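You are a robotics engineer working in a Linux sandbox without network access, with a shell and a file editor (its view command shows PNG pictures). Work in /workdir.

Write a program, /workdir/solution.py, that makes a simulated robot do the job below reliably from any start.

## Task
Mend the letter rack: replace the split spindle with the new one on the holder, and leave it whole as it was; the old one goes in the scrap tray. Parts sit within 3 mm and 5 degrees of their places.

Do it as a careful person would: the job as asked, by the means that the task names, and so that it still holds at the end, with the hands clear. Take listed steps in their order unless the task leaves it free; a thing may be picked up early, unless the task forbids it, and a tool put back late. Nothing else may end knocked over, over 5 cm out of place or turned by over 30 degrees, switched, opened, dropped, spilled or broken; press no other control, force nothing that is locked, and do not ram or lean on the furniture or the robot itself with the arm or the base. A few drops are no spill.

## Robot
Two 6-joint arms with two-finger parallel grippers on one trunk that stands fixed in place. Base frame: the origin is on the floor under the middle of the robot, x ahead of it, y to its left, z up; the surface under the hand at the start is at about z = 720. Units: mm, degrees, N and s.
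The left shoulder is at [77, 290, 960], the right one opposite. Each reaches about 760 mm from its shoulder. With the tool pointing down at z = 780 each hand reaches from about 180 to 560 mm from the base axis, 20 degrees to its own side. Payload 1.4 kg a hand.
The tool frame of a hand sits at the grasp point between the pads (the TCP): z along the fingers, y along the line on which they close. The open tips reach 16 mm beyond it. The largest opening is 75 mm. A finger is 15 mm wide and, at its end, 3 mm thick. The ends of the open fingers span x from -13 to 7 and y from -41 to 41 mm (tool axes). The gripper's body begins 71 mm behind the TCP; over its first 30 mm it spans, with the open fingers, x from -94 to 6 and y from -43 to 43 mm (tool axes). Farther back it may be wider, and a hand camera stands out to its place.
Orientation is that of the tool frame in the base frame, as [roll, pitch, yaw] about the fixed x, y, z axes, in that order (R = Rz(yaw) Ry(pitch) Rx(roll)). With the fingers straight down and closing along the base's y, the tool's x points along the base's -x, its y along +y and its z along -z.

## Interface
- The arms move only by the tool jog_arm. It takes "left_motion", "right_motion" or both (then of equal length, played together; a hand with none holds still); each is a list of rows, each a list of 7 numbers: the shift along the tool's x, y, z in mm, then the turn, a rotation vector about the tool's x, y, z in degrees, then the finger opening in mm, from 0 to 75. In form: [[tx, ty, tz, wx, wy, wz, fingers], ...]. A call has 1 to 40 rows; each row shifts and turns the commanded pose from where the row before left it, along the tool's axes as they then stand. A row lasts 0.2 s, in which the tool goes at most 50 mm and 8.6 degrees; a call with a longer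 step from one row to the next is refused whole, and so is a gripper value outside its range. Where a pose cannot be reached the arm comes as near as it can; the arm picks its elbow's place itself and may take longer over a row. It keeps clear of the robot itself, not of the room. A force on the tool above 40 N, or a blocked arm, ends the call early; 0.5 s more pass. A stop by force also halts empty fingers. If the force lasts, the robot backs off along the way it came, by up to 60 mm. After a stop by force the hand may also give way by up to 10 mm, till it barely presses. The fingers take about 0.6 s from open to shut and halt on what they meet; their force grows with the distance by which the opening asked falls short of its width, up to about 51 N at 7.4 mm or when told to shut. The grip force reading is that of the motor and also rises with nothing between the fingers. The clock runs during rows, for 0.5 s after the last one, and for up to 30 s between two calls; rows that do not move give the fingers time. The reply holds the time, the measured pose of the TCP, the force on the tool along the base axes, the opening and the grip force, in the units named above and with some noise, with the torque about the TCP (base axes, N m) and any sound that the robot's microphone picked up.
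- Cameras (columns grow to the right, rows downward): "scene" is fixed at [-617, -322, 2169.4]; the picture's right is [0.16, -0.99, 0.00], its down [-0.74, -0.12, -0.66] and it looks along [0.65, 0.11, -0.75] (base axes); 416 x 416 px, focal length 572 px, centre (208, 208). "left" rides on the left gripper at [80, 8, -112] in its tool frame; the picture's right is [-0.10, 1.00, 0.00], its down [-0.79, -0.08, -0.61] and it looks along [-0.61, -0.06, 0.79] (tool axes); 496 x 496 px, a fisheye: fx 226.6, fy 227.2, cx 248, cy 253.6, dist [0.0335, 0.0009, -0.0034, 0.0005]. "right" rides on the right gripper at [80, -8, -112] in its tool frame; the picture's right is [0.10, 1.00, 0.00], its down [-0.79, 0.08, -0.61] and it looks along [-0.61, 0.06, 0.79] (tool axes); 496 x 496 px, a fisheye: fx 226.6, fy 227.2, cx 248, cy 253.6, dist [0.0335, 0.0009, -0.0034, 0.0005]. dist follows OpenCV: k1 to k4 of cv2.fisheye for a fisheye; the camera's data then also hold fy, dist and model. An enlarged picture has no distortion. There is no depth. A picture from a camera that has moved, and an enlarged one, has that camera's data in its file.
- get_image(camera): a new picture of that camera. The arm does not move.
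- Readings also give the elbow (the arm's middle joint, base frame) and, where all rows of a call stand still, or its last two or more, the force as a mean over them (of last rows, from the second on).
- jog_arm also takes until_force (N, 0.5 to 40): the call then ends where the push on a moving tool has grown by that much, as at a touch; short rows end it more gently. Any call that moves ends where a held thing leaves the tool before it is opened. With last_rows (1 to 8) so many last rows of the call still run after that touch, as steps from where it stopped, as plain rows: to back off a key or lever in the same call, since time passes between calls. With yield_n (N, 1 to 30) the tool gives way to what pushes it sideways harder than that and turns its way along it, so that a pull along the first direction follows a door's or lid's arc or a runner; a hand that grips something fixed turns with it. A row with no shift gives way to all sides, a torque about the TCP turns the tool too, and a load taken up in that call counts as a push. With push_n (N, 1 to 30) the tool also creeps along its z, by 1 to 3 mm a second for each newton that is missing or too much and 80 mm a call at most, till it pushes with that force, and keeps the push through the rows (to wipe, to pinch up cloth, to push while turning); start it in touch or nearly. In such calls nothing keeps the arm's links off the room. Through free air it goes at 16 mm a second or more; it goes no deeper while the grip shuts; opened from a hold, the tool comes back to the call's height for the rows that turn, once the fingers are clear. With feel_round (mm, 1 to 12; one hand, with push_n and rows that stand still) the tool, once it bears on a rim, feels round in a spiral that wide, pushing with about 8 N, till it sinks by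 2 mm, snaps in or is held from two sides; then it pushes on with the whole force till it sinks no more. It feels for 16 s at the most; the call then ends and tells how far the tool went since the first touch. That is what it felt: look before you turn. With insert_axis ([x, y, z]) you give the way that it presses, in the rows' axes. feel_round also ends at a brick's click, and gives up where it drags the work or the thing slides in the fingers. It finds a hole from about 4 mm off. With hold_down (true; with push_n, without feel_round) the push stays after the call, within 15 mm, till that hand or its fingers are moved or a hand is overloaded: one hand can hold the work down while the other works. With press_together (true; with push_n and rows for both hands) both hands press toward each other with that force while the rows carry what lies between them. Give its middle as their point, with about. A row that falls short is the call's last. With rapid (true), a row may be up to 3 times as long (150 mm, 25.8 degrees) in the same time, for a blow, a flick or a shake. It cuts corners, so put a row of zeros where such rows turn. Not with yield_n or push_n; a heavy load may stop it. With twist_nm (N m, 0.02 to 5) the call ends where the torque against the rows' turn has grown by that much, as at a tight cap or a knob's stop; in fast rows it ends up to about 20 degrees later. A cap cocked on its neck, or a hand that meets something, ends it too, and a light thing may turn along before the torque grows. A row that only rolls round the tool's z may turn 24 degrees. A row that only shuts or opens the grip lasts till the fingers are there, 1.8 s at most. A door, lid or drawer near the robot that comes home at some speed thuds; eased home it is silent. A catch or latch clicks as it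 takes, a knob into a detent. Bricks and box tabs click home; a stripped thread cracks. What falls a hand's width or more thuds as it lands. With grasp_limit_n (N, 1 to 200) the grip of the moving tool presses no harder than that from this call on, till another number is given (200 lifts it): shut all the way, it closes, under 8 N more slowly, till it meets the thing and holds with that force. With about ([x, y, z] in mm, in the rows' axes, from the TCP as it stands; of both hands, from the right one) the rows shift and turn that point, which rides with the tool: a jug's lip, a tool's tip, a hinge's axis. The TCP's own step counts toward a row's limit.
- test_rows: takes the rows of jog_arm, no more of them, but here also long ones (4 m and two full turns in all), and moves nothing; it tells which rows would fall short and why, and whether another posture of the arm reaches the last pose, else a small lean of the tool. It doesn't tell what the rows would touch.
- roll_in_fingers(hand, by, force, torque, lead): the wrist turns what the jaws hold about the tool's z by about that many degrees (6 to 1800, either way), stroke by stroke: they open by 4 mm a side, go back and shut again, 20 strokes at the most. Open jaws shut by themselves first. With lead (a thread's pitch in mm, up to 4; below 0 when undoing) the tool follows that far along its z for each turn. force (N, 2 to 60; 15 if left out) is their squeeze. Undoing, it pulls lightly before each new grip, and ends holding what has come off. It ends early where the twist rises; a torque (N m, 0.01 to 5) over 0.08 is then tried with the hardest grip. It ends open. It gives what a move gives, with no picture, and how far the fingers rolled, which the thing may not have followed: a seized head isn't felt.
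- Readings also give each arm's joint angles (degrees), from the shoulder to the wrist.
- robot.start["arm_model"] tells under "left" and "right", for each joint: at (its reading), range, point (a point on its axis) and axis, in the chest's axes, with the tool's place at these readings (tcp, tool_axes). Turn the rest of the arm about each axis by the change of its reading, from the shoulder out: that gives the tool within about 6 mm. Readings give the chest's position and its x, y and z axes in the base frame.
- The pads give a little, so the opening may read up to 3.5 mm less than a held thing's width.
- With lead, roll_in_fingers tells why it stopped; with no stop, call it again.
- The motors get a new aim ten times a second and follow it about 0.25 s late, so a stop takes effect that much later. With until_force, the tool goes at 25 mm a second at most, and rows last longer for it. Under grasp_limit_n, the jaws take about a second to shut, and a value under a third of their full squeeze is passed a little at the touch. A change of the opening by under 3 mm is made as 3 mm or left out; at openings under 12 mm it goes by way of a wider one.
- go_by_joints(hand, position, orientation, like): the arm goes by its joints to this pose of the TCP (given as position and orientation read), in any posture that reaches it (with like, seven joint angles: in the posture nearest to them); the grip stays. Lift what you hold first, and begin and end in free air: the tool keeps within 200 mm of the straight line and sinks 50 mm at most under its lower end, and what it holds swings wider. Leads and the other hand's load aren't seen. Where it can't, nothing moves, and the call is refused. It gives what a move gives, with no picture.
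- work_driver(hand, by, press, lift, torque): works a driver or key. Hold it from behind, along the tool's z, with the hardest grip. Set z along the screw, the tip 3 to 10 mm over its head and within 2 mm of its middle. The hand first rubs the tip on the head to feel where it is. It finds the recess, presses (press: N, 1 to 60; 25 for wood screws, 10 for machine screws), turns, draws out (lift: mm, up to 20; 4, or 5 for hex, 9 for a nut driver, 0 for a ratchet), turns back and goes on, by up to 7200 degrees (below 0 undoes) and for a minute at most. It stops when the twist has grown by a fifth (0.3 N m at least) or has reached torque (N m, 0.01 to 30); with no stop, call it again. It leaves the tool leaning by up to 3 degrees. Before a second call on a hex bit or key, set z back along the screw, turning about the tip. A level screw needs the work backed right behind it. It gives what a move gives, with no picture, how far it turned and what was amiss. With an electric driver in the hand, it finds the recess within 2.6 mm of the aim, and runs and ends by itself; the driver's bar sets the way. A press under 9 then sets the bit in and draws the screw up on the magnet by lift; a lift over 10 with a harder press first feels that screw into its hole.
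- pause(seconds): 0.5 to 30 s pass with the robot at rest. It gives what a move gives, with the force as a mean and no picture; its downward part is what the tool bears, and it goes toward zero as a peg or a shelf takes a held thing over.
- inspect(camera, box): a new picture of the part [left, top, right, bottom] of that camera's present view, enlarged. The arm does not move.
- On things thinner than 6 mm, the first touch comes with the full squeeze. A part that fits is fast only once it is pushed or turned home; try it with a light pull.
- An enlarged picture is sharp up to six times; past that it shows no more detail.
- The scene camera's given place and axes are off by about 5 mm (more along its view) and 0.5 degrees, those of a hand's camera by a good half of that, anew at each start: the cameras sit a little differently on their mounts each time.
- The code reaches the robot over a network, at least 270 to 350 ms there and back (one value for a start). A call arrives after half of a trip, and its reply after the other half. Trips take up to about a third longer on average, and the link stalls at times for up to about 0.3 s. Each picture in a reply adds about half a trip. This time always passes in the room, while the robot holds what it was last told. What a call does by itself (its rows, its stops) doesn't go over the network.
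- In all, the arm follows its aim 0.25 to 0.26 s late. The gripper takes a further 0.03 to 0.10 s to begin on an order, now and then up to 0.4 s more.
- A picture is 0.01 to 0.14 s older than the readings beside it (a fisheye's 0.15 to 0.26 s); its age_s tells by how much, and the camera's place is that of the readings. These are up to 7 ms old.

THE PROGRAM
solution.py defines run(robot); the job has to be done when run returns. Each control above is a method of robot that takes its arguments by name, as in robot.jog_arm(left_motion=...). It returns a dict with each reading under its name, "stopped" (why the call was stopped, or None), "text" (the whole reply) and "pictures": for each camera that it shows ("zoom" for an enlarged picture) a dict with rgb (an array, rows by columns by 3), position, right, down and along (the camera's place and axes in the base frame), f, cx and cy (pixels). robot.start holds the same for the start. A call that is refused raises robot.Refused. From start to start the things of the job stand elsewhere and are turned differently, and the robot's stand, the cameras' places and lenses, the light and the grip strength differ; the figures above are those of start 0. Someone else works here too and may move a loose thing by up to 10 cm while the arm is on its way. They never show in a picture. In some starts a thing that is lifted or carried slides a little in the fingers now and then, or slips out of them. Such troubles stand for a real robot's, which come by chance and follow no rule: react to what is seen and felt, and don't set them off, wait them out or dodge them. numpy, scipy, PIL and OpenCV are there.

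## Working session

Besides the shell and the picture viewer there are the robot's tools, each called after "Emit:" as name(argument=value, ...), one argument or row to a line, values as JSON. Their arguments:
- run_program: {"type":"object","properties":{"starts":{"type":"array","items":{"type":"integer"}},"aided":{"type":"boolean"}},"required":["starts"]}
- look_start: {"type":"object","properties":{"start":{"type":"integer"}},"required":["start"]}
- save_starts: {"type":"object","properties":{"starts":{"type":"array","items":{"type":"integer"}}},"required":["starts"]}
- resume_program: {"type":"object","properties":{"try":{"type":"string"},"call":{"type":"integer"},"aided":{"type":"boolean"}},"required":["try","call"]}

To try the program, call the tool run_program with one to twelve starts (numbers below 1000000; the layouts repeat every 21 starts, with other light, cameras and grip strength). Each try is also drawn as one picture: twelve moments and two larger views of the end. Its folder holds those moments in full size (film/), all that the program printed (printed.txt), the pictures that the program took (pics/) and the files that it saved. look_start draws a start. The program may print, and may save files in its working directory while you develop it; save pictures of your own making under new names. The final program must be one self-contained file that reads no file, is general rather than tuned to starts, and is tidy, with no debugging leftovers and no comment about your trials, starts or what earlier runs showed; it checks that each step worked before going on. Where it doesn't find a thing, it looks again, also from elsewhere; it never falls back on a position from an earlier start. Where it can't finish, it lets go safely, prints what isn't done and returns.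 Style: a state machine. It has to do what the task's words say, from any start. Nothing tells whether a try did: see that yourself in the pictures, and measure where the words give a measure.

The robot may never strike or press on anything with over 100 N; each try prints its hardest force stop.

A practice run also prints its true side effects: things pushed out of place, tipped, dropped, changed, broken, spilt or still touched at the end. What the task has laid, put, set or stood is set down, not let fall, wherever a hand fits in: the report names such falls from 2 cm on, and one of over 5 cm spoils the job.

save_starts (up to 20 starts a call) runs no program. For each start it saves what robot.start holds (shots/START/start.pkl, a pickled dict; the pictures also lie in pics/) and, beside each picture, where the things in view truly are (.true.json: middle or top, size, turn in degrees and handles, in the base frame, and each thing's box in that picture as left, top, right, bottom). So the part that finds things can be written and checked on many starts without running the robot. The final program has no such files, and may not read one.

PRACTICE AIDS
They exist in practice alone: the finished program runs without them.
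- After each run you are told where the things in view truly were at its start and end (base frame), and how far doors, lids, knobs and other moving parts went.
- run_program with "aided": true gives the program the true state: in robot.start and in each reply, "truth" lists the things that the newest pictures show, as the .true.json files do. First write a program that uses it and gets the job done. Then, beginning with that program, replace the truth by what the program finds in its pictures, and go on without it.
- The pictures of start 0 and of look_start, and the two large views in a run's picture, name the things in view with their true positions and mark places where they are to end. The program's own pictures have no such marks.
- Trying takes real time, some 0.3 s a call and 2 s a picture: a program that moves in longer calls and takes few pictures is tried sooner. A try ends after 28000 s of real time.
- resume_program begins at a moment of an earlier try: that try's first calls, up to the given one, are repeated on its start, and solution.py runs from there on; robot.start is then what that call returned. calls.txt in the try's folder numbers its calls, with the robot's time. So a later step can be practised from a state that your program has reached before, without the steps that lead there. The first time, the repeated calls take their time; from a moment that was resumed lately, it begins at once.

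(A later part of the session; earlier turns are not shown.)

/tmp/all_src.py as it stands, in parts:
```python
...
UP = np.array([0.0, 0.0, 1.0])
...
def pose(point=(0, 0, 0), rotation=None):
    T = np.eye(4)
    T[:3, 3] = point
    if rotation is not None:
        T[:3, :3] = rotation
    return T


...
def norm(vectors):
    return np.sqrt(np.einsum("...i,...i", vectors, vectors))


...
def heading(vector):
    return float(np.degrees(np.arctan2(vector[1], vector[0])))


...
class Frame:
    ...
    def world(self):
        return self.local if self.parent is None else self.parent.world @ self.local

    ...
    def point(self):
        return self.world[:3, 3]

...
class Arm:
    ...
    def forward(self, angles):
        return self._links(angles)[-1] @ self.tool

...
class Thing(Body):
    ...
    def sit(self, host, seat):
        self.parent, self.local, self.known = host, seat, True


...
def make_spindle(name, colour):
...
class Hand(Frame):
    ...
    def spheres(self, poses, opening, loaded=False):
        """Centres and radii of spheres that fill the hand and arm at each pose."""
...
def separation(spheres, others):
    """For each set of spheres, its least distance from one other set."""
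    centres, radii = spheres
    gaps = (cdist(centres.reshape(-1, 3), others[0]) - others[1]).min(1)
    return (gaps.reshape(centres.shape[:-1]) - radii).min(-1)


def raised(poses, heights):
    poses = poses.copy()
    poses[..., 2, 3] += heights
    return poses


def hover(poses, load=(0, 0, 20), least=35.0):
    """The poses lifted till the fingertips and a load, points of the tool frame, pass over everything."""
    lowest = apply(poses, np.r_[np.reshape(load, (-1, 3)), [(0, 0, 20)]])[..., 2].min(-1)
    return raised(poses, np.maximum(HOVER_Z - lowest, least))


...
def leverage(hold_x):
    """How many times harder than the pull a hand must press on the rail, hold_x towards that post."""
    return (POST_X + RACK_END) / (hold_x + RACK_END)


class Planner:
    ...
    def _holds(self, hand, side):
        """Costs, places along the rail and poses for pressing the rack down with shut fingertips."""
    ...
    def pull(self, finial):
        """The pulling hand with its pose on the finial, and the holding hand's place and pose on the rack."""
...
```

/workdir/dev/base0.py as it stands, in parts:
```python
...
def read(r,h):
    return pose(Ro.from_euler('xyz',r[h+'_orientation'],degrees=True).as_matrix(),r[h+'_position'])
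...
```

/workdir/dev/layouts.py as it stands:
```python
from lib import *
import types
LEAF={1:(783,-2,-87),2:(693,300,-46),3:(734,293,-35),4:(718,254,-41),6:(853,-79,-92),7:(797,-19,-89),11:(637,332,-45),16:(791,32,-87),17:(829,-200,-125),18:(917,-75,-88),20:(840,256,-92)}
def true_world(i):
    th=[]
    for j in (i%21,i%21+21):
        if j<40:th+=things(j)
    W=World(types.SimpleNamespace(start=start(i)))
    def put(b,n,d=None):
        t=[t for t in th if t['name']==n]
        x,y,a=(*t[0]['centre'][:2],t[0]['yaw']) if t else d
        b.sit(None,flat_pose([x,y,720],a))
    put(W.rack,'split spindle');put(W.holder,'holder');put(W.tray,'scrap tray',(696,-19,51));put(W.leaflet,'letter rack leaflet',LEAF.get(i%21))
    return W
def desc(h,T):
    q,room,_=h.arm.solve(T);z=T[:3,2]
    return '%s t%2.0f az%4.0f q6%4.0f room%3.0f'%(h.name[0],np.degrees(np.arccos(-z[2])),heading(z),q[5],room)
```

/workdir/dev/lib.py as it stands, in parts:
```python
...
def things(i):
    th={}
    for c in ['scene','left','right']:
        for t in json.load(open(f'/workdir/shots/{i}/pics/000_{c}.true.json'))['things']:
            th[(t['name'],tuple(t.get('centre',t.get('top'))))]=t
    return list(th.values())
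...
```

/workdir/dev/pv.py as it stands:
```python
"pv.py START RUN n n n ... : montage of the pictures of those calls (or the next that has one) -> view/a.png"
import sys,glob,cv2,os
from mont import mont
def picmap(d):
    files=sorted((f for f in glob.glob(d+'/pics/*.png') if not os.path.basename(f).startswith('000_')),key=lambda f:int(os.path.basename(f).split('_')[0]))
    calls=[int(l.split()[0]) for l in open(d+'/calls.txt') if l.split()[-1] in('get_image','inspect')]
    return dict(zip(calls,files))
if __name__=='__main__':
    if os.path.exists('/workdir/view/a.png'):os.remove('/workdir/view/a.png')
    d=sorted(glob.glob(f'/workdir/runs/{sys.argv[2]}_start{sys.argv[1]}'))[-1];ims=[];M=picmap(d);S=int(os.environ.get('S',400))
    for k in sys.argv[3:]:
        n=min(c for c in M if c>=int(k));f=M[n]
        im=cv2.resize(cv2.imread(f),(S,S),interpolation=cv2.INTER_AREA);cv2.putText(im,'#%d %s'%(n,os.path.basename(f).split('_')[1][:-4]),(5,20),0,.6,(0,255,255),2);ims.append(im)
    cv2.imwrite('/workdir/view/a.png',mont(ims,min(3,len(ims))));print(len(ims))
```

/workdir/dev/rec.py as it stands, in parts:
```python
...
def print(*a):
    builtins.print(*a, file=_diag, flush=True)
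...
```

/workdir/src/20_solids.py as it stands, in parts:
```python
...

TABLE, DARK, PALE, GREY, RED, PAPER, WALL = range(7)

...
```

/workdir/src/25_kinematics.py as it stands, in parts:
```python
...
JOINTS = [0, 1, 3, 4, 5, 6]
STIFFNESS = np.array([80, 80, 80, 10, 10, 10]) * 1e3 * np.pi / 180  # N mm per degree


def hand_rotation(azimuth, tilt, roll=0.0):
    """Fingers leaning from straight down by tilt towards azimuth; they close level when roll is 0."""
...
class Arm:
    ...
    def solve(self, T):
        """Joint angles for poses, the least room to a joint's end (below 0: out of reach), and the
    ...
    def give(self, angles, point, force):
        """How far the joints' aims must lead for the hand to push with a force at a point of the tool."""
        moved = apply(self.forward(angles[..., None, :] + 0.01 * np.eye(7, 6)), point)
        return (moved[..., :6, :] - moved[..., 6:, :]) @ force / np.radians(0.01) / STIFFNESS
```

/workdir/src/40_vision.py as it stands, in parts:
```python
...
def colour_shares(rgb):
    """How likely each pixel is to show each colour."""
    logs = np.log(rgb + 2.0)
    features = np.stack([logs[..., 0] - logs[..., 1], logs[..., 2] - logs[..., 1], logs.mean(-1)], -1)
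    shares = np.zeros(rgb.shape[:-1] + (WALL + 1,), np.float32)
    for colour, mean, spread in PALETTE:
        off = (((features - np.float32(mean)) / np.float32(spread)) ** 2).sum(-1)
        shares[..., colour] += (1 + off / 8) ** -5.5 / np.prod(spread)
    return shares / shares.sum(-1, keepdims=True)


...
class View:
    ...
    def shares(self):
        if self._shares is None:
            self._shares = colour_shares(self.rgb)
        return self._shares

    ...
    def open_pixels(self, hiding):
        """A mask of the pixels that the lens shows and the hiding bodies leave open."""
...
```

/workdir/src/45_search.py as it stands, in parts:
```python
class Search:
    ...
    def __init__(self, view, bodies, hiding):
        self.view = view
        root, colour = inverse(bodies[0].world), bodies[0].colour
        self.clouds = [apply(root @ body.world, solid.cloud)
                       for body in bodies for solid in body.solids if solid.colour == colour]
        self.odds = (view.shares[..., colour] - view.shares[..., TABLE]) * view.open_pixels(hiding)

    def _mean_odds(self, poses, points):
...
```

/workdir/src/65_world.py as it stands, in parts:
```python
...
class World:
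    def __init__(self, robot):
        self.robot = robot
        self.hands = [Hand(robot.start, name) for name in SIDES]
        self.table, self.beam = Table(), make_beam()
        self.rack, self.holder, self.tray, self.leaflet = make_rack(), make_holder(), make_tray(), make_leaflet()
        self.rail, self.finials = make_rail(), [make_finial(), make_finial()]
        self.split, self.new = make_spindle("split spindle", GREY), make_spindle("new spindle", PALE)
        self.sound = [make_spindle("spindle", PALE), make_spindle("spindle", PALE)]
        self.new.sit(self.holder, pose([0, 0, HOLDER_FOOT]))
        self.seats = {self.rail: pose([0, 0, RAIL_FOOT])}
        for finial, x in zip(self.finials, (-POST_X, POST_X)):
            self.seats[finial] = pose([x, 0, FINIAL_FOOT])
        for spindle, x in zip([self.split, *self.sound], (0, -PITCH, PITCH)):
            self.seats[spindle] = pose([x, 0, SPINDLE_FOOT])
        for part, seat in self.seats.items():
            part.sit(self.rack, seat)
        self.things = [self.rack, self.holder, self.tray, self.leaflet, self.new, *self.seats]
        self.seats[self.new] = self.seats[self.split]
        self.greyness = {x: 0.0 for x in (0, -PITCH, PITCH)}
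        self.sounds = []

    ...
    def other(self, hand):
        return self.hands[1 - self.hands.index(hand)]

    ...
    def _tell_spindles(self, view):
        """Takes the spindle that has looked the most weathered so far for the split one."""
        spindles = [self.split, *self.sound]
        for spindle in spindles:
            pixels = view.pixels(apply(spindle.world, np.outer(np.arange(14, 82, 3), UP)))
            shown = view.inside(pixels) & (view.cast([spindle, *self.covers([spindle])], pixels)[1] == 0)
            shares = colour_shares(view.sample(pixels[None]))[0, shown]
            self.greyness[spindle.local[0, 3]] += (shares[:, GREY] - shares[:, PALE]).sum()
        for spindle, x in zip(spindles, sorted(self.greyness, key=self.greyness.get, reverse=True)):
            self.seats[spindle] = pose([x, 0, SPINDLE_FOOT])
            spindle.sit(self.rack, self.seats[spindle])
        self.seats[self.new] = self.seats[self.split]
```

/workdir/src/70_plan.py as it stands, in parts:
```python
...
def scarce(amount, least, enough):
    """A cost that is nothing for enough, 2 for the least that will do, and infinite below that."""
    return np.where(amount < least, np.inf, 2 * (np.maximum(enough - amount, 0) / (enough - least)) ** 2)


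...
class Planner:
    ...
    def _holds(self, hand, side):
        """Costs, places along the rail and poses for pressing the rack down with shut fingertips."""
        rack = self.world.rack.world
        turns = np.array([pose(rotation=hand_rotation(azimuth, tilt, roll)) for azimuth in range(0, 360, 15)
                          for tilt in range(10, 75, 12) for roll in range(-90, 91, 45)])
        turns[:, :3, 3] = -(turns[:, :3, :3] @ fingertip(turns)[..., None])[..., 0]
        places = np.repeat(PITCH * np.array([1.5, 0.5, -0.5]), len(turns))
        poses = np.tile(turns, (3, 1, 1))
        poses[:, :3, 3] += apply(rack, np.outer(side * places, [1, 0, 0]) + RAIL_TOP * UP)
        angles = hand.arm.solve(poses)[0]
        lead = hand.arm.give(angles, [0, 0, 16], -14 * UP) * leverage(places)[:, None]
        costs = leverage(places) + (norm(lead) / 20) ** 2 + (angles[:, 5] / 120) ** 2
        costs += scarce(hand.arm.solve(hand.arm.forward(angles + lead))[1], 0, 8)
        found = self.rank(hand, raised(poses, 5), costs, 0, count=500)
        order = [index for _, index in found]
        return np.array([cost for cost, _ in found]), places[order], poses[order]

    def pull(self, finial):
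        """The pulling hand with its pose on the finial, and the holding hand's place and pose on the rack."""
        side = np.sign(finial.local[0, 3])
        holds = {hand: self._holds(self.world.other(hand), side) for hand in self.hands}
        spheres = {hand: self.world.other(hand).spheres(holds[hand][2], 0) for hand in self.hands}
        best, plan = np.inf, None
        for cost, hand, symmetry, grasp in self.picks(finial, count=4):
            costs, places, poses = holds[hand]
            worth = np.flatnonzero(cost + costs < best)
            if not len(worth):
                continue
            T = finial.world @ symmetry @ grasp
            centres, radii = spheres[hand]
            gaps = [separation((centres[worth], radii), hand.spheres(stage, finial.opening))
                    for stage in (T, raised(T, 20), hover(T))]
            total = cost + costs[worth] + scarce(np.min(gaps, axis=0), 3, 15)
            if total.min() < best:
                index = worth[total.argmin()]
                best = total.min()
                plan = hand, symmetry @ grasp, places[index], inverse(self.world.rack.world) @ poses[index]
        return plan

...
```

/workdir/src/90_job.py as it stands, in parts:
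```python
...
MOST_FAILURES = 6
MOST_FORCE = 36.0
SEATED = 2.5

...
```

```bash
cd /workdir
python3 - <<'E'
import re
def sub(f,a,b,n=1):
    s=open(f).read();assert s.count(a)>=1,(f,a);open(f,'w').write(s.replace(a,b) if n==0 else s.replace(a,b,n))
sub('src/20_solids.py','TABLE, DARK, PALE, GREY, RED, PAPER, WALL = range(7)','TABLE, DARK, PALE, GREY, RED, PAPER, WALL, WORN = range(8)')
sub('src/40_vision.py','''    """How likely each pixel is to show each colour."""''','''    """How likely each pixel is to show each colour. Worn wood looks like several of them."""''')
sub('src/40_vision.py','(WALL + 1,)','(WORN + 1,)')
sub('src/40_vision.py','''    return shares / shares.sum(-1, keepdims=True)
''','''    shares /= shares.sum(-1, keepdims=True)
    shares[..., WORN] = shares[..., GREY] + shares[..., PAPER] + shares[..., PALE] / 2
    return shares
''')
sub('src/45_search.py','''        self.odds = (view.shares[..., colour] - view.shares[..., TABLE]) * view.open_pixels(hiding)
''','''        ground = view.shares[..., TABLE] + view.shares[..., RED] * (colour in (PALE, WORN))
        self.odds = (view.shares[..., colour] - ground) * view.open_pixels(hiding)
''')
sub('src/65_world.py','make_spindle("split spindle", GREY)','make_spindle("split spindle", WORN)')
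sub('src/65_world.py','(shares[:, GREY] - shares[:, PALE]).sum()','(shares[:, WORN] - 1.5 * shares[:, PALE]).sum()')
sub('src/25_kinematics.py','''# N mm per degree
''','''# N mm per degree
MOST_LEAD = np.array([14, 14, 14, 9.5, 14, 14])  # degrees by which a joint's aim may lead it
MOST_FORCE = 34.0
''')
sub('src/25_kinematics.py','''        return (moved[..., :6, :] - moved[..., 6:, :]) @ force / np.radians(0.01) / STIFFNESS
''','''        return (moved[..., :6, :] - moved[..., 6:, :]) @ force / np.radians(0.01) / STIFFNESS

    def strength(self, T, way):
        """How hard the fingertips can push upwards (way 1) or downwards (way -1) at poses."""
        angles = self.solve(T)[0]
        lead = self.give(angles, [0, 0, 12], way * UP)
        room = np.where(lead > 0, self.limits[:, 1] - angles, angles - self.limits[:, 0]) - 3
        return np.minimum((np.minimum(room, MOST_LEAD) / np.maximum(np.abs(lead), 1e-6)).min(-1), MOST_FORCE)
''')
E
cd dev; cat > t_hold.py <<'E'
from layouts import *
# best pull capacity available per layout
for i in range(21):
    W=true_world(i);P=Planner(W);out='%2d'%i
    for f in W.finials:
        p=P.pull(f)
        if p:
            h=p[0];o=W.other(h);T=f.world@p[1];H=W.rack.world@p[3]
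            out+=' | %s S%2.0f x%3.0f %s S%2.0f cap%2.0f'%(desc(h,T),h.arm.strength(T,1),p[2],desc(o,H),o.arm.strength(H,-1),(o.arm.strength(H,-1)-1)/leverage(p[2]))
        else: out+=' none'
    print(out)
E
python3 t_hold.py
```

```text
 0 | l t24 az-132 q6  70 room 37 S23 x 18 r t22 az  90 q6  43 room 39 S32 cap21 | r t12 az 123 q6  88 room 30 S31 x 18 l t22 az -90 q6  43 room 40 S32 cap21
 1 | r t26 az  12 q6  23 room 13 S22 x 56 l t70 az -30 q6  93 room 25 S 7 cap 5 | r t16 az  74 q6 -23 room 28 S36 x 56 l t70 az -90 q6  63 room 13 S14 cap12
 2 | l t24 az -47 q6  -1 room 45 S27 x 56 r t58 az 105 q6  20 room 32 S16 cap14 | r t16 az  93 q6  68 room 31 S29 x 56 l t70 az -90 q6 -29 room 35 S12 cap10
 3 | l t12 az-123 q6  79 room 22 S31 x 18 r t22 az  90 q6  31 room 16 S31 cap20 | r t12 az 102 q6  96 room 22 S31 x 56 l t70 az -75 q6  24 room 38 S11 cap 9
 4 | l t24 az -48 q6   1 room 30 S27 x 56 r t58 az 105 q6  -5 room 30 S16 cap14 | r t16 az  92 q6  56 room 25 S30 x 56 l t70 az -90 q6 -25 room 29 S11 cap 9
 5 | r t24 az 104 q6  92 room 16 S22 x 18 l t34 az -90 q6  33 room 19 S24 cap15 | l t10 az -46 q6 -88 room 30 S36 x 18 r t34 az 105 q6  12 room 21 S23 cap15
 6 | l t24 az -86 q6 103 room 15 S22 x 56 r t70 az  90 q6  11 room 18 S16 cap14 | r t16 az  69 q6  97 room 16 S32 x 18 l t34 az -75 q6  -3 room 18 S34 cap22
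 7 | l t12 az -91 q6 106 room 12 S32 x 56 r t70 az  75 q6  24 room 33 S11 cap 9 | r t24 az 104 q6  93 room 18 S22 x 18 l t22 az -60 q6  16 room 14 S36 cap23
 8 | l t24 az-119 q6  76 room 28 S22 x 18 r t22 az  90 q6  38 room 25 S31 cap20 | r t24 az 106 q6 100 room 18 S22 x 18 l t22 az -60 q6  24 room 36 S34 cap22
 9 | l t24 az-112 q6  90 room 28 S22 x 18 r t22 az  60 q6  23 room 31 S34 cap22 | r t12 az 113 q6  87 room 28 S31 x 18 l t22 az -90 q6  35 room 22 S31 cap20
10 | l t12 az-128 q6  73 room 28 S32 x 18 r t22 az  90 q6  35 room 22 S31 cap20 | r t12 az 112 q6  91 room 27 S31 x 18 l t22 az -90 q6  33 room 23 S31 cap20
11 | l t24 az -15 q6  37 room 15 S34 x 56 r t70 az 105 q6 -33 room 14 S14 cap12 | r t 0 az   0 q6 -99 room 16 S36 x 18 l t70 az   0 q6 -13 room 18 S16 cap10
12 | l t24 az-131 q6  66 room 26 S24 x 18 r t22 az  90 q6  39 room 29 S31 cap20 | r t12 az 109 q6 102 room 16 S31 x 18 l t22 az-105 q6  22 room 30 S32 cap20
13 | l t12 az-115 q6  86 room 30 S31 x 18 r t22 az  90 q6  34 room 20 S31 cap20 | r t12 az 110 q6  92 room 26 S31 x 18 l t22 az -90 q6  33 room 21 S31 cap20
14 | l t12 az-118 q6  89 room 16 S31 x 18 r t22 az  90 q6  24 room 17 S31 cap20 | r t 0 az   0 q6  89 room 20 S36 x 56 l t46 az -75 q6  57 room 21 S15 cap13
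15 | r t24 az  89 q6 105 room 13 S22 x 18 l t34 az -75 q6  48 room 15 S25 cap16 | l t24 az-106 q6 102 room 16 S22 x 18 r t22 az  90 q6  25 room 16 S31 cap20
16 | l t36 az -89 q6 -48 room 23 S24 x 56 r t46 az  90 q6  19 room 28 S19 cap16 | r t12 az  91 q6  93 room 25 S31 x 56 l t46 az -75 q6  64 room 18 S13 cap11
17 | l t16 az -66 q6  77 room 21 S29 x 56 r t58 az  60 q6  34 room 14 S 9 cap 7 | r t36 az  44 q6  -1 room 26 S15 x 56 l t70 az -75 q6   3 room 27 S21 cap18
18 | l t24 az -83 q6  89 room 29 S22 x 56 r t70 az  75 q6  32 room 17 S 9 cap 7 | r t37 az  65 q6 -32 room 23 S15 x 56 l t46 az -90 q6   9 room 26 S19 cap16
19 | r t36 az  19 q6  27 room 42 S17 x 56 l t46 az-120 q6  -9 room 20 S20 cap17 | l t24 az-101 q6  98 room 14 S22 x 18 r t58 az  -0 q6  -9 room 36 S16 cap10
20 | l t12 az -98 q6  81 room 26 S31 x 56 r t70 az  75 q6  32 room 20 S 9 cap 7 | r t26 az  59 q6 -35 room 15 S22 x 56 l t58 az -75 q6  35 room 35 S18 cap15
```

```bash
cd /workdir; python3 - <<'E'
def sub(f,a,b,n=1):
    s=open(f).read();assert s.count(a)>=1,(f,a);open(f,'w').write(s.replace(a,b) if n==0 else s.replace(a,b,n))
sub('src/90_job.py','MOST_FORCE = 36.0\n','')
sub('src/70_plan.py','''        angles = hand.arm.solve(poses)[0]
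        lead = hand.arm.give(angles, [0, 0, 16], -14 * UP) * leverage(places)[:, None]
        costs = leverage(places) + (norm(lead) / 20) ** 2 + (angles[:, 5] / 120) ** 2
        costs += scarce(hand.arm.solve(hand.arm.forward(angles + lead))[1], 0, 8)
''','''        angles = hand.arm.solve(poses)[0]
        lead = hand.arm.give(angles, [0, 0, 16], -14 * UP) * leverage(places)[:, None]
        costs = (norm(lead) / 20) ** 2 + (angles[:, 5] / 120) ** 2
        costs += 3 * scarce(hand.arm.strength(poses, -1) / leverage(places), 8, 24)
''')
sub('src/70_plan.py','''            total = cost + costs[worth] + scarce(np.min(gaps, axis=0), 3, 15)
''','''            total = cost + costs[worth] + scarce(np.min(gaps, axis=0), 3, 15)
            total += 3 * scarce(hand.arm.strength(T, 1), 8, 24)
''')
E
cd dev; time python3 t_hold.py
```

```text
 0 | l t24 az-132 q6  70 room 37 S23 x 18 r t22 az  90 q6  43 room 39 S32 cap21 | r t12 az 123 q6  88 room 30 S31 x 18 l t22 az -90 q6  43 room 40 S32 cap21
 1 | l t72 az -67 q6  -9 room 13 S 8 x 18 r t22 az  45 q6  54 room 22 S34 cap22 | r t16 az  74 q6 -23 room 28 S34 x 56 l t70 az -90 q6  63 room 13 S14 cap12
 2 | l t16 az -12 q6 -97 room 21 S32 x 18 r t22 az 120 q6   4 room 25 S34 cap22 | r t12 az 133 q6  67 room 23 S33 x 18 l t22 az -75 q6  54 room 30 S34 cap22
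 3 | l t16 az -68 q6  97 room 21 S32 x 18 r t22 az  60 q6  20 room 23 S34 cap22 | r t12 az 117 q6  81 room 19 S31 x 18 l t22 az -75 q6  48 room 19 S33 cap21
 4 | l t16 az -83 q6  99 room 19 S30 x 18 r t22 az 105 q6   5 room 27 S34 cap22 | r t12 az -18 q6  35 room 28 S34 x 56 l t70 az   0 q6 -54 room 15 S19 cap16
 5 | r t26 az  81 q6  96 room 22 S23 x 18 l t22 az -75 q6  49 room 19 S33 cap21 | l t26 az   6 q6-100 room 18 S23 x 18 r t34 az  90 q6 -12 room 28 S32 cap21
 6 | l t24 az -86 q6 103 room 15 S22 x 56 r t58 az  90 q6   2 room 10 S20 cap16 | r t16 az  69 q6  97 room 16 S32 x 18 l t34 az -75 q6  -3 room 18 S34 cap22
 7 | l t24 az -91 q6 102 room 16 S22 x 56 r t34 az  75 q6  51 room 14 S23 cap20 | r t24 az 104 q6  93 room 18 S22 x 18 l t22 az -60 q6  16 room 14 S34 cap22
 8 | l t24 az-134 q6  61 room 19 S25 x 18 r t22 az  75 q6  53 room 30 S34 cap22 | r t24 az 106 q6 100 room 18 S22 x 18 l t22 az -60 q6  24 room 36 S34 cap22
 9 | l t12 az-127 q6  79 room 32 S31 x 18 r t22 az  75 q6  49 room 32 S33 cap21 | r t12 az 128 q6  72 room 23 S32 x 18 l t22 az -75 q6  51 room 28 S33 cap21
10 | l t24 az -98 q6 100 room 18 S22 x 18 r t22 az  60 q6  24 room 27 S34 cap22 | r t12 az 112 q6  91 room 27 S31 x 18 l t22 az -90 q6  33 room 23 S31 cap20
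11 | l t26 az  -8 q6-107 room 11 S23 x 18 r t34 az  75 q6 -13 room 37 S32 cap21 | r t 0 az   0 q6 -99 room 16 S34 x 18 l t58 az   0 q6 -45 room 10 S20 cap13
12 | l t24 az-131 q6  66 room 26 S24 x 18 r t22 az  75 q6  54 room 34 S34 cap22 | r t12 az 109 q6 102 room 16 S31 x 18 l t22 az-105 q6  22 room 30 S32 cap20
13 | l t24 az-100 q6  97 room 21 S22 x 18 r t22 az  60 q6  23 room 25 S34 cap22 | r t12 az 110 q6  92 room 26 S31 x 18 l t22 az-105 q6  17 room 14 S32 cap21
14 | l t12 az-103 q6 105 room 13 S32 x 18 r t34 az  75 q6  -2 room 28 S33 cap22 | r t10 az  32 q6  73 room 26 S34 x 18 l t46 az -90 q6  -4 room 15 S26 cap17
15 | r t24 az  89 q6 105 room 13 S22 x 18 l t34 az -75 q6  48 room 15 S25 cap16 | l t24 az-106 q6 102 room 16 S22 x 18 r t34 az  75 q6  -1 room 27 S33 cap21
16 | l t16 az -79 q6  96 room 19 S32 x 18 r t22 az  45 q6  22 room 33 S34 cap22 | r t 0 az   0 q6  83 room 29 S34 x 18 l t46 az -90 q6  45 room 12 S22 cap14
17 | l t 0 az   0 q6  95 room 14 S34 x 18 r t70 az  -0 q6 -15 room 10 S14 cap 9 | r t26 az  96 q6  97 room 14 S23 x 18 l t22 az -60 q6   3 room 25 S34 cap22
18 | l t12 az-113 q6  64 room 21 S34 x 56 r t70 az 105 q6 -81 room 10 S11 cap 9 | r t26 az  89 q6 108 room 10 S22 x 18 l t22 az -60 q6  -0 room 30 S34 cap22
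19 | r t26 az  -3 q6 -98 room 20 S23 x 18 l t34 az -90 q6 -13 room 30 S32 cap21 | l t26 az -93 q6  86 room 16 S21 x 18 r t34 az  75 q6  48 room 27 S25 cap16
20 | l t12 az-113 q6  66 room 21 S33 x 18 r t70 az   0 q6 -11 room  9 S16 cap10 | r t16 az  72 q6 107 room 11 S25 x 18 l t22 az -45 q6  17 room 32 S34 cap22
real	0m53.137s
user	0m52.909s
sys	0m0.377s
```

```bash
cd /workdir/dev; cat > t_hold2.py <<'E'
from layouts import *
for i in (1,11,16,17,18,20):
    W=true_world(i);P=Planner(W);print(i,[(t.name[:4],*t.point[:2].round().tolist(),round(heading(t.world[:3,0]))) for t in W.things[:4]])
    for k,f in enumerate(W.finials):
      for removed in (0,1):
        g=W.finials[1-k]
        if removed:g.sit(None,pose([0,0,0]))
        side=np.sign(f.local[0,3]);out='   f%d y%4.0f rem%d'%(k,f.point[1],removed)
        for h in W.hands:
            o=W.other(h);c,pl,H=P._holds(o,side)
            if not len(c):out+=' | no hold';continue
            cap=(o.arm.strength(H,-1)-1)/leverage(pl);sp=o.spheres(H,0);best=(0,'')
            picks=[p for p in P.picks(f,count=24) if p[1] is h]
            for cost,_,s,gr in picks:
                T=f.world@s@gr;S=h.arm.strength(T,1);w=np.flatnonzero(np.minimum(cap,S)>best[0])
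                if not len(w):continue
                gap=np.min([separation((sp[0][w],sp[1]),h.spheres(st,f.opening)) for st in (T,raised(T,20),hover(T))],0)
                v=np.where(gap>5,np.minimum(cap[w],S),0);j=v.argmax()
                if v[j]>best[0]:best=(v[j],'%s x%.0f %s'%(desc(h,T),pl[w[j]],desc(o,H[w[j]])))
            out+=' | n%d/%d maxcap%.0f best %.0f %s'%(len(picks),len(c),cap.max(),*best)
        print(out);g.sit(W.rack,W.seats[g])
E
time python3 t_hold2.py
```

```text
1 [('rack', 537.0, -167.0, -161), ('hold', 529.0, -335.0, -103), ('tray', 471.0, 80.0, -161), ('leaf', 783.0, -2.0, -87)]
   f0 y-143 rem0 | n42/374 maxcap29 best 9 l t84 az -81 q6  -7 room  7 x18 r t34 az  60 q6  -3 room 22 | n103/10 maxcap8 best 8 r t36 az  49 q6 -32 room 19 x18 l t70 az  15 q6  88 room  5
   f0 y-143 rem1 | n42/374 maxcap29 best 9 l t84 az -81 q6  -7 room  7 x18 r t34 az  60 q6  -3 room 22 | n105/11 maxcap8 best 8 r t36 az  49 q6 -32 room 19 x18 l t70 az  15 q6  88 room  5
   f1 y-191 rem0 | n87/440 maxcap29 best 16 l t72 az   8 q6  46 room  7 x56 r t22 az  90 q6 -34 room 22 | n330/19 maxcap13 best 13 r t37 az  36 q6  -8 room 46 x56 l t70 az-105 q6 -42 room  7
   f1 y-191 rem1 | n87/440 maxcap29 best 16 l t72 az   8 q6  46 room  7 x56 r t22 az  90 q6 -34 room 22 | n330/19 maxcap13 best 13 r t37 az  36 q6  -8 room 46 x56 l t70 az-105 q6 -42 room  7
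11 [('rack', 459.0, -142.0, -15), ('hold', 626.0, 83.0, -22), ('tray', 477.0, 164.0, -2), ('leaf', 637.0, 332.0, -45)]
   f0 y-123 rem0 | n185/500 maxcap29 best 22 l t26 az -97 q6 107 room 11 x18 r t22 az 105 q6  -1 room 23 | n349/99 maxcap27 best 16 r t49 az -13 q6  35 room 41 x56 l t46 az-105 q6  30 room 14
   f0 y-123 rem1 | n185/500 maxcap29 best 22 l t26 az -97 q6 107 room 11 x18 r t22 az 105 q6  -1 room 23 | n349/99 maxcap27 best 16 r t49 az -13 q6  35 room 41 x56 l t46 az-105 q6  30 room 14
   f1 y-161 rem0 | n29/500 maxcap29 best 12 l t61 az -87 q6 -26 room  8 x18 r t58 az  75 q6 -56 room 35 | n227/88 maxcap13 best 13 r t12 az -15 q6  31 room 16 x56 l t70 az   0 q6 -59 room  8
   f1 y-161 rem1 | n29/500 maxcap29 best 12 l t61 az -87 q6 -26 room  8 x18 r t58 az  75 q6 -56 room 35 | n229/90 maxcap13 best 13 r t12 az -15 q6  31 room 16 x56 l t70 az   0 q6 -59 room  8
16 [('rack', 461.0, -120.0, -89), ('hold', 622.0, -127.0, -130), ('tray', 558.0, 193.0, -158), ('leaf', 791.0, 32.0, -87)]
   f0 y -46 rem0 | n206/500 maxcap29 best 23 l t24 az-104 q6 107 room 11 x56 r t22 az  60 q6  53 room 32 | n248/148 maxcap29 best 16 r t10 az -14 q6 -38 room 17 x56 l t58 az   0 q6 -49 room 30
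   f0 y -46 rem1 | n206/500 maxcap29 best 23 l t24 az-104 q6 107 room 11 x56 r t22 az  60 q6  53 room 32 | n250/148 maxcap29 best 16 r t10 az -14 q6 -38 room 17 x56 l t58 az   0 q6 -49 room 30
   f1 y-194 rem0 | n62/500 maxcap29 best 16 l t84 az  11 q6  23 room 10 x18 r t22 az -45 q6  26 room 25 | n335/133 maxcap14 best 14 r t12 az 121 q6  64 room 24 x56 l t70 az  15 q6 104 room 13
   f1 y-194 rem1 | n64/500 maxcap29 best 16 l t84 az  11 q6  23 room 10 x18 r t22 az -45 q6  26 room 25 | n335/136 maxcap14 best 14 r t12 az 121 q6  64 room 24 x56 l t70 az  15 q6 104 room 13
17 [('rack', 506.0, 142.0, -121), ('hold', 520.0, -218.0, -169), ('tray', 624.0, -56.0, 66), ('leaf', 829.0, -200.0, -125)]
   f0 y 205 rem0 | n247/28 maxcap10 best 10 l t 0 az   0 q6  95 room 14 x18 r t70 az   0 q6 -59 room  7 | n18/445 maxcap29 best 9 r t84 az   4 q6   7 room  9 x-18 l t34 az  60 q6  45 room 12
   f0 y 205 rem1 | n249/28 maxcap10 best 10 l t 0 az   0 q6  95 room 14 x18 r t70 az   0 q6 -59 room  7 | n18/450 maxcap29 best 9 r t84 az   4 q6   7 room  9 x-18 l t34 az  60 q6  45 room 12
   f1 y  79 rem0 | n285/55 maxcap22 best 16 l t16 az-116 q6 -51 room 13 x56 r t70 az -15 q6   6 room 15 | n157/468 maxcap29 best 22 r t16 az  79 q6  99 room 12 x18 l t22 az -60 q6   3 room 25
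   f1 y  79 rem1 | n286/55 maxcap22 best 16 l t16 az-116 q6 -51 room 13 x56 r t70 az -15 q6   6 room 15 | n157/474 maxcap29 best 22 r t16 az  79 q6  99 room 12 x18 l t22 az -60 q6   3 room 25
18 [('rack', 479.0, 176.0, -98), ('hold', 649.0, -179.0, -115), ('tray', 696.0, -19.0, 51), ('leaf', 917.0, -75.0, -88)]
   f0 y 249 rem0 | n317/24 maxcap10 best 10 l t 0 az   0 q6  40 room 21 x56 r t70 az  15 q6 -68 room  5 | n29/500 maxcap29 best 10 r t72 az  11 q6  17 room  5 x-18 l t10 az  45 q6  20 room 20
   f0 y 249 rem1 | n318/25 maxcap10 best 10 l t 0 az   0 q6  40 room 21 x56 r t70 az  15 q6 -68 room  5 | n29/500 maxcap29 best 10 r t72 az  11 q6  17 room  5 x-18 l t10 az  45 q6  20 room 20
   f1 y 103 rem0 | n285/55 maxcap20 best 17 l t 0 az   0 q6 -39 room 15 x56 r t58 az   0 q6 -46 room 18 | n137/500 maxcap29 best 22 r t26 az  89 q6 108 room 10 x56 l t22 az -45 q6  61 room 36
   f1 y 103 rem1 | n287/55 maxcap20 best 17 l t 0 az   0 q6 -39 room 15 x56 r t58 az   0 q6 -46 room 18 | n137/500 maxcap29 best 22 r t26 az  89 q6 108 room 10 x56 l t22 az -45 q6  61 room 36
20 [('rack', 478.0, 158.0, -98), ('hold', 619.0, -71.0, -79), ('tray', 520.0, 370.0, -90), ('leaf', 840.0, 256.0, -92)]
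   f0 y 231 rem0 | n318/47 maxcap12 best 12 l t 0 az   0 q6 -83 room 26 x18 r t70 az   0 q6 -55 room  6 | n34/500 maxcap29 best 11 r t72 az   7 q6  24 room  8 x-18 l t10 az  45 q6  22 room 19
   f0 y 231 rem1 | n319/50 maxcap12 best 12 l t 0 az   0 q6 -83 room 26 x18 r t70 az   0 q6 -55 room  6 | n34/500 maxcap29 best 11 r t72 az   7 q6  24 room  8 x-18 l t10 az  45 q6  22 room 19
   f1 y  85 rem0 | n274/72 maxcap23 best 17 l t 0 az   0 q6 -37 room 12 x56 r t58 az   0 q6 -47 room 22 | n156/500 maxcap29 best 23 r t26 az  89 q6 106 room 12 x56 l t22 az -45 q6  63 room 36
   f1 y  85 rem1 | n276/72 maxcap23 best 17 l t 0 az   0 q6 -37 room 12 x56 r t58 az   0 q6 -47 room 22 | n156/500 maxcap29 best 23 r t26 az  89 q6 106 room 12 x56 l t22 az -45 q6  63 room 36
real	0m33.422s
user	0m32.406s
sys	0m1.167s
```

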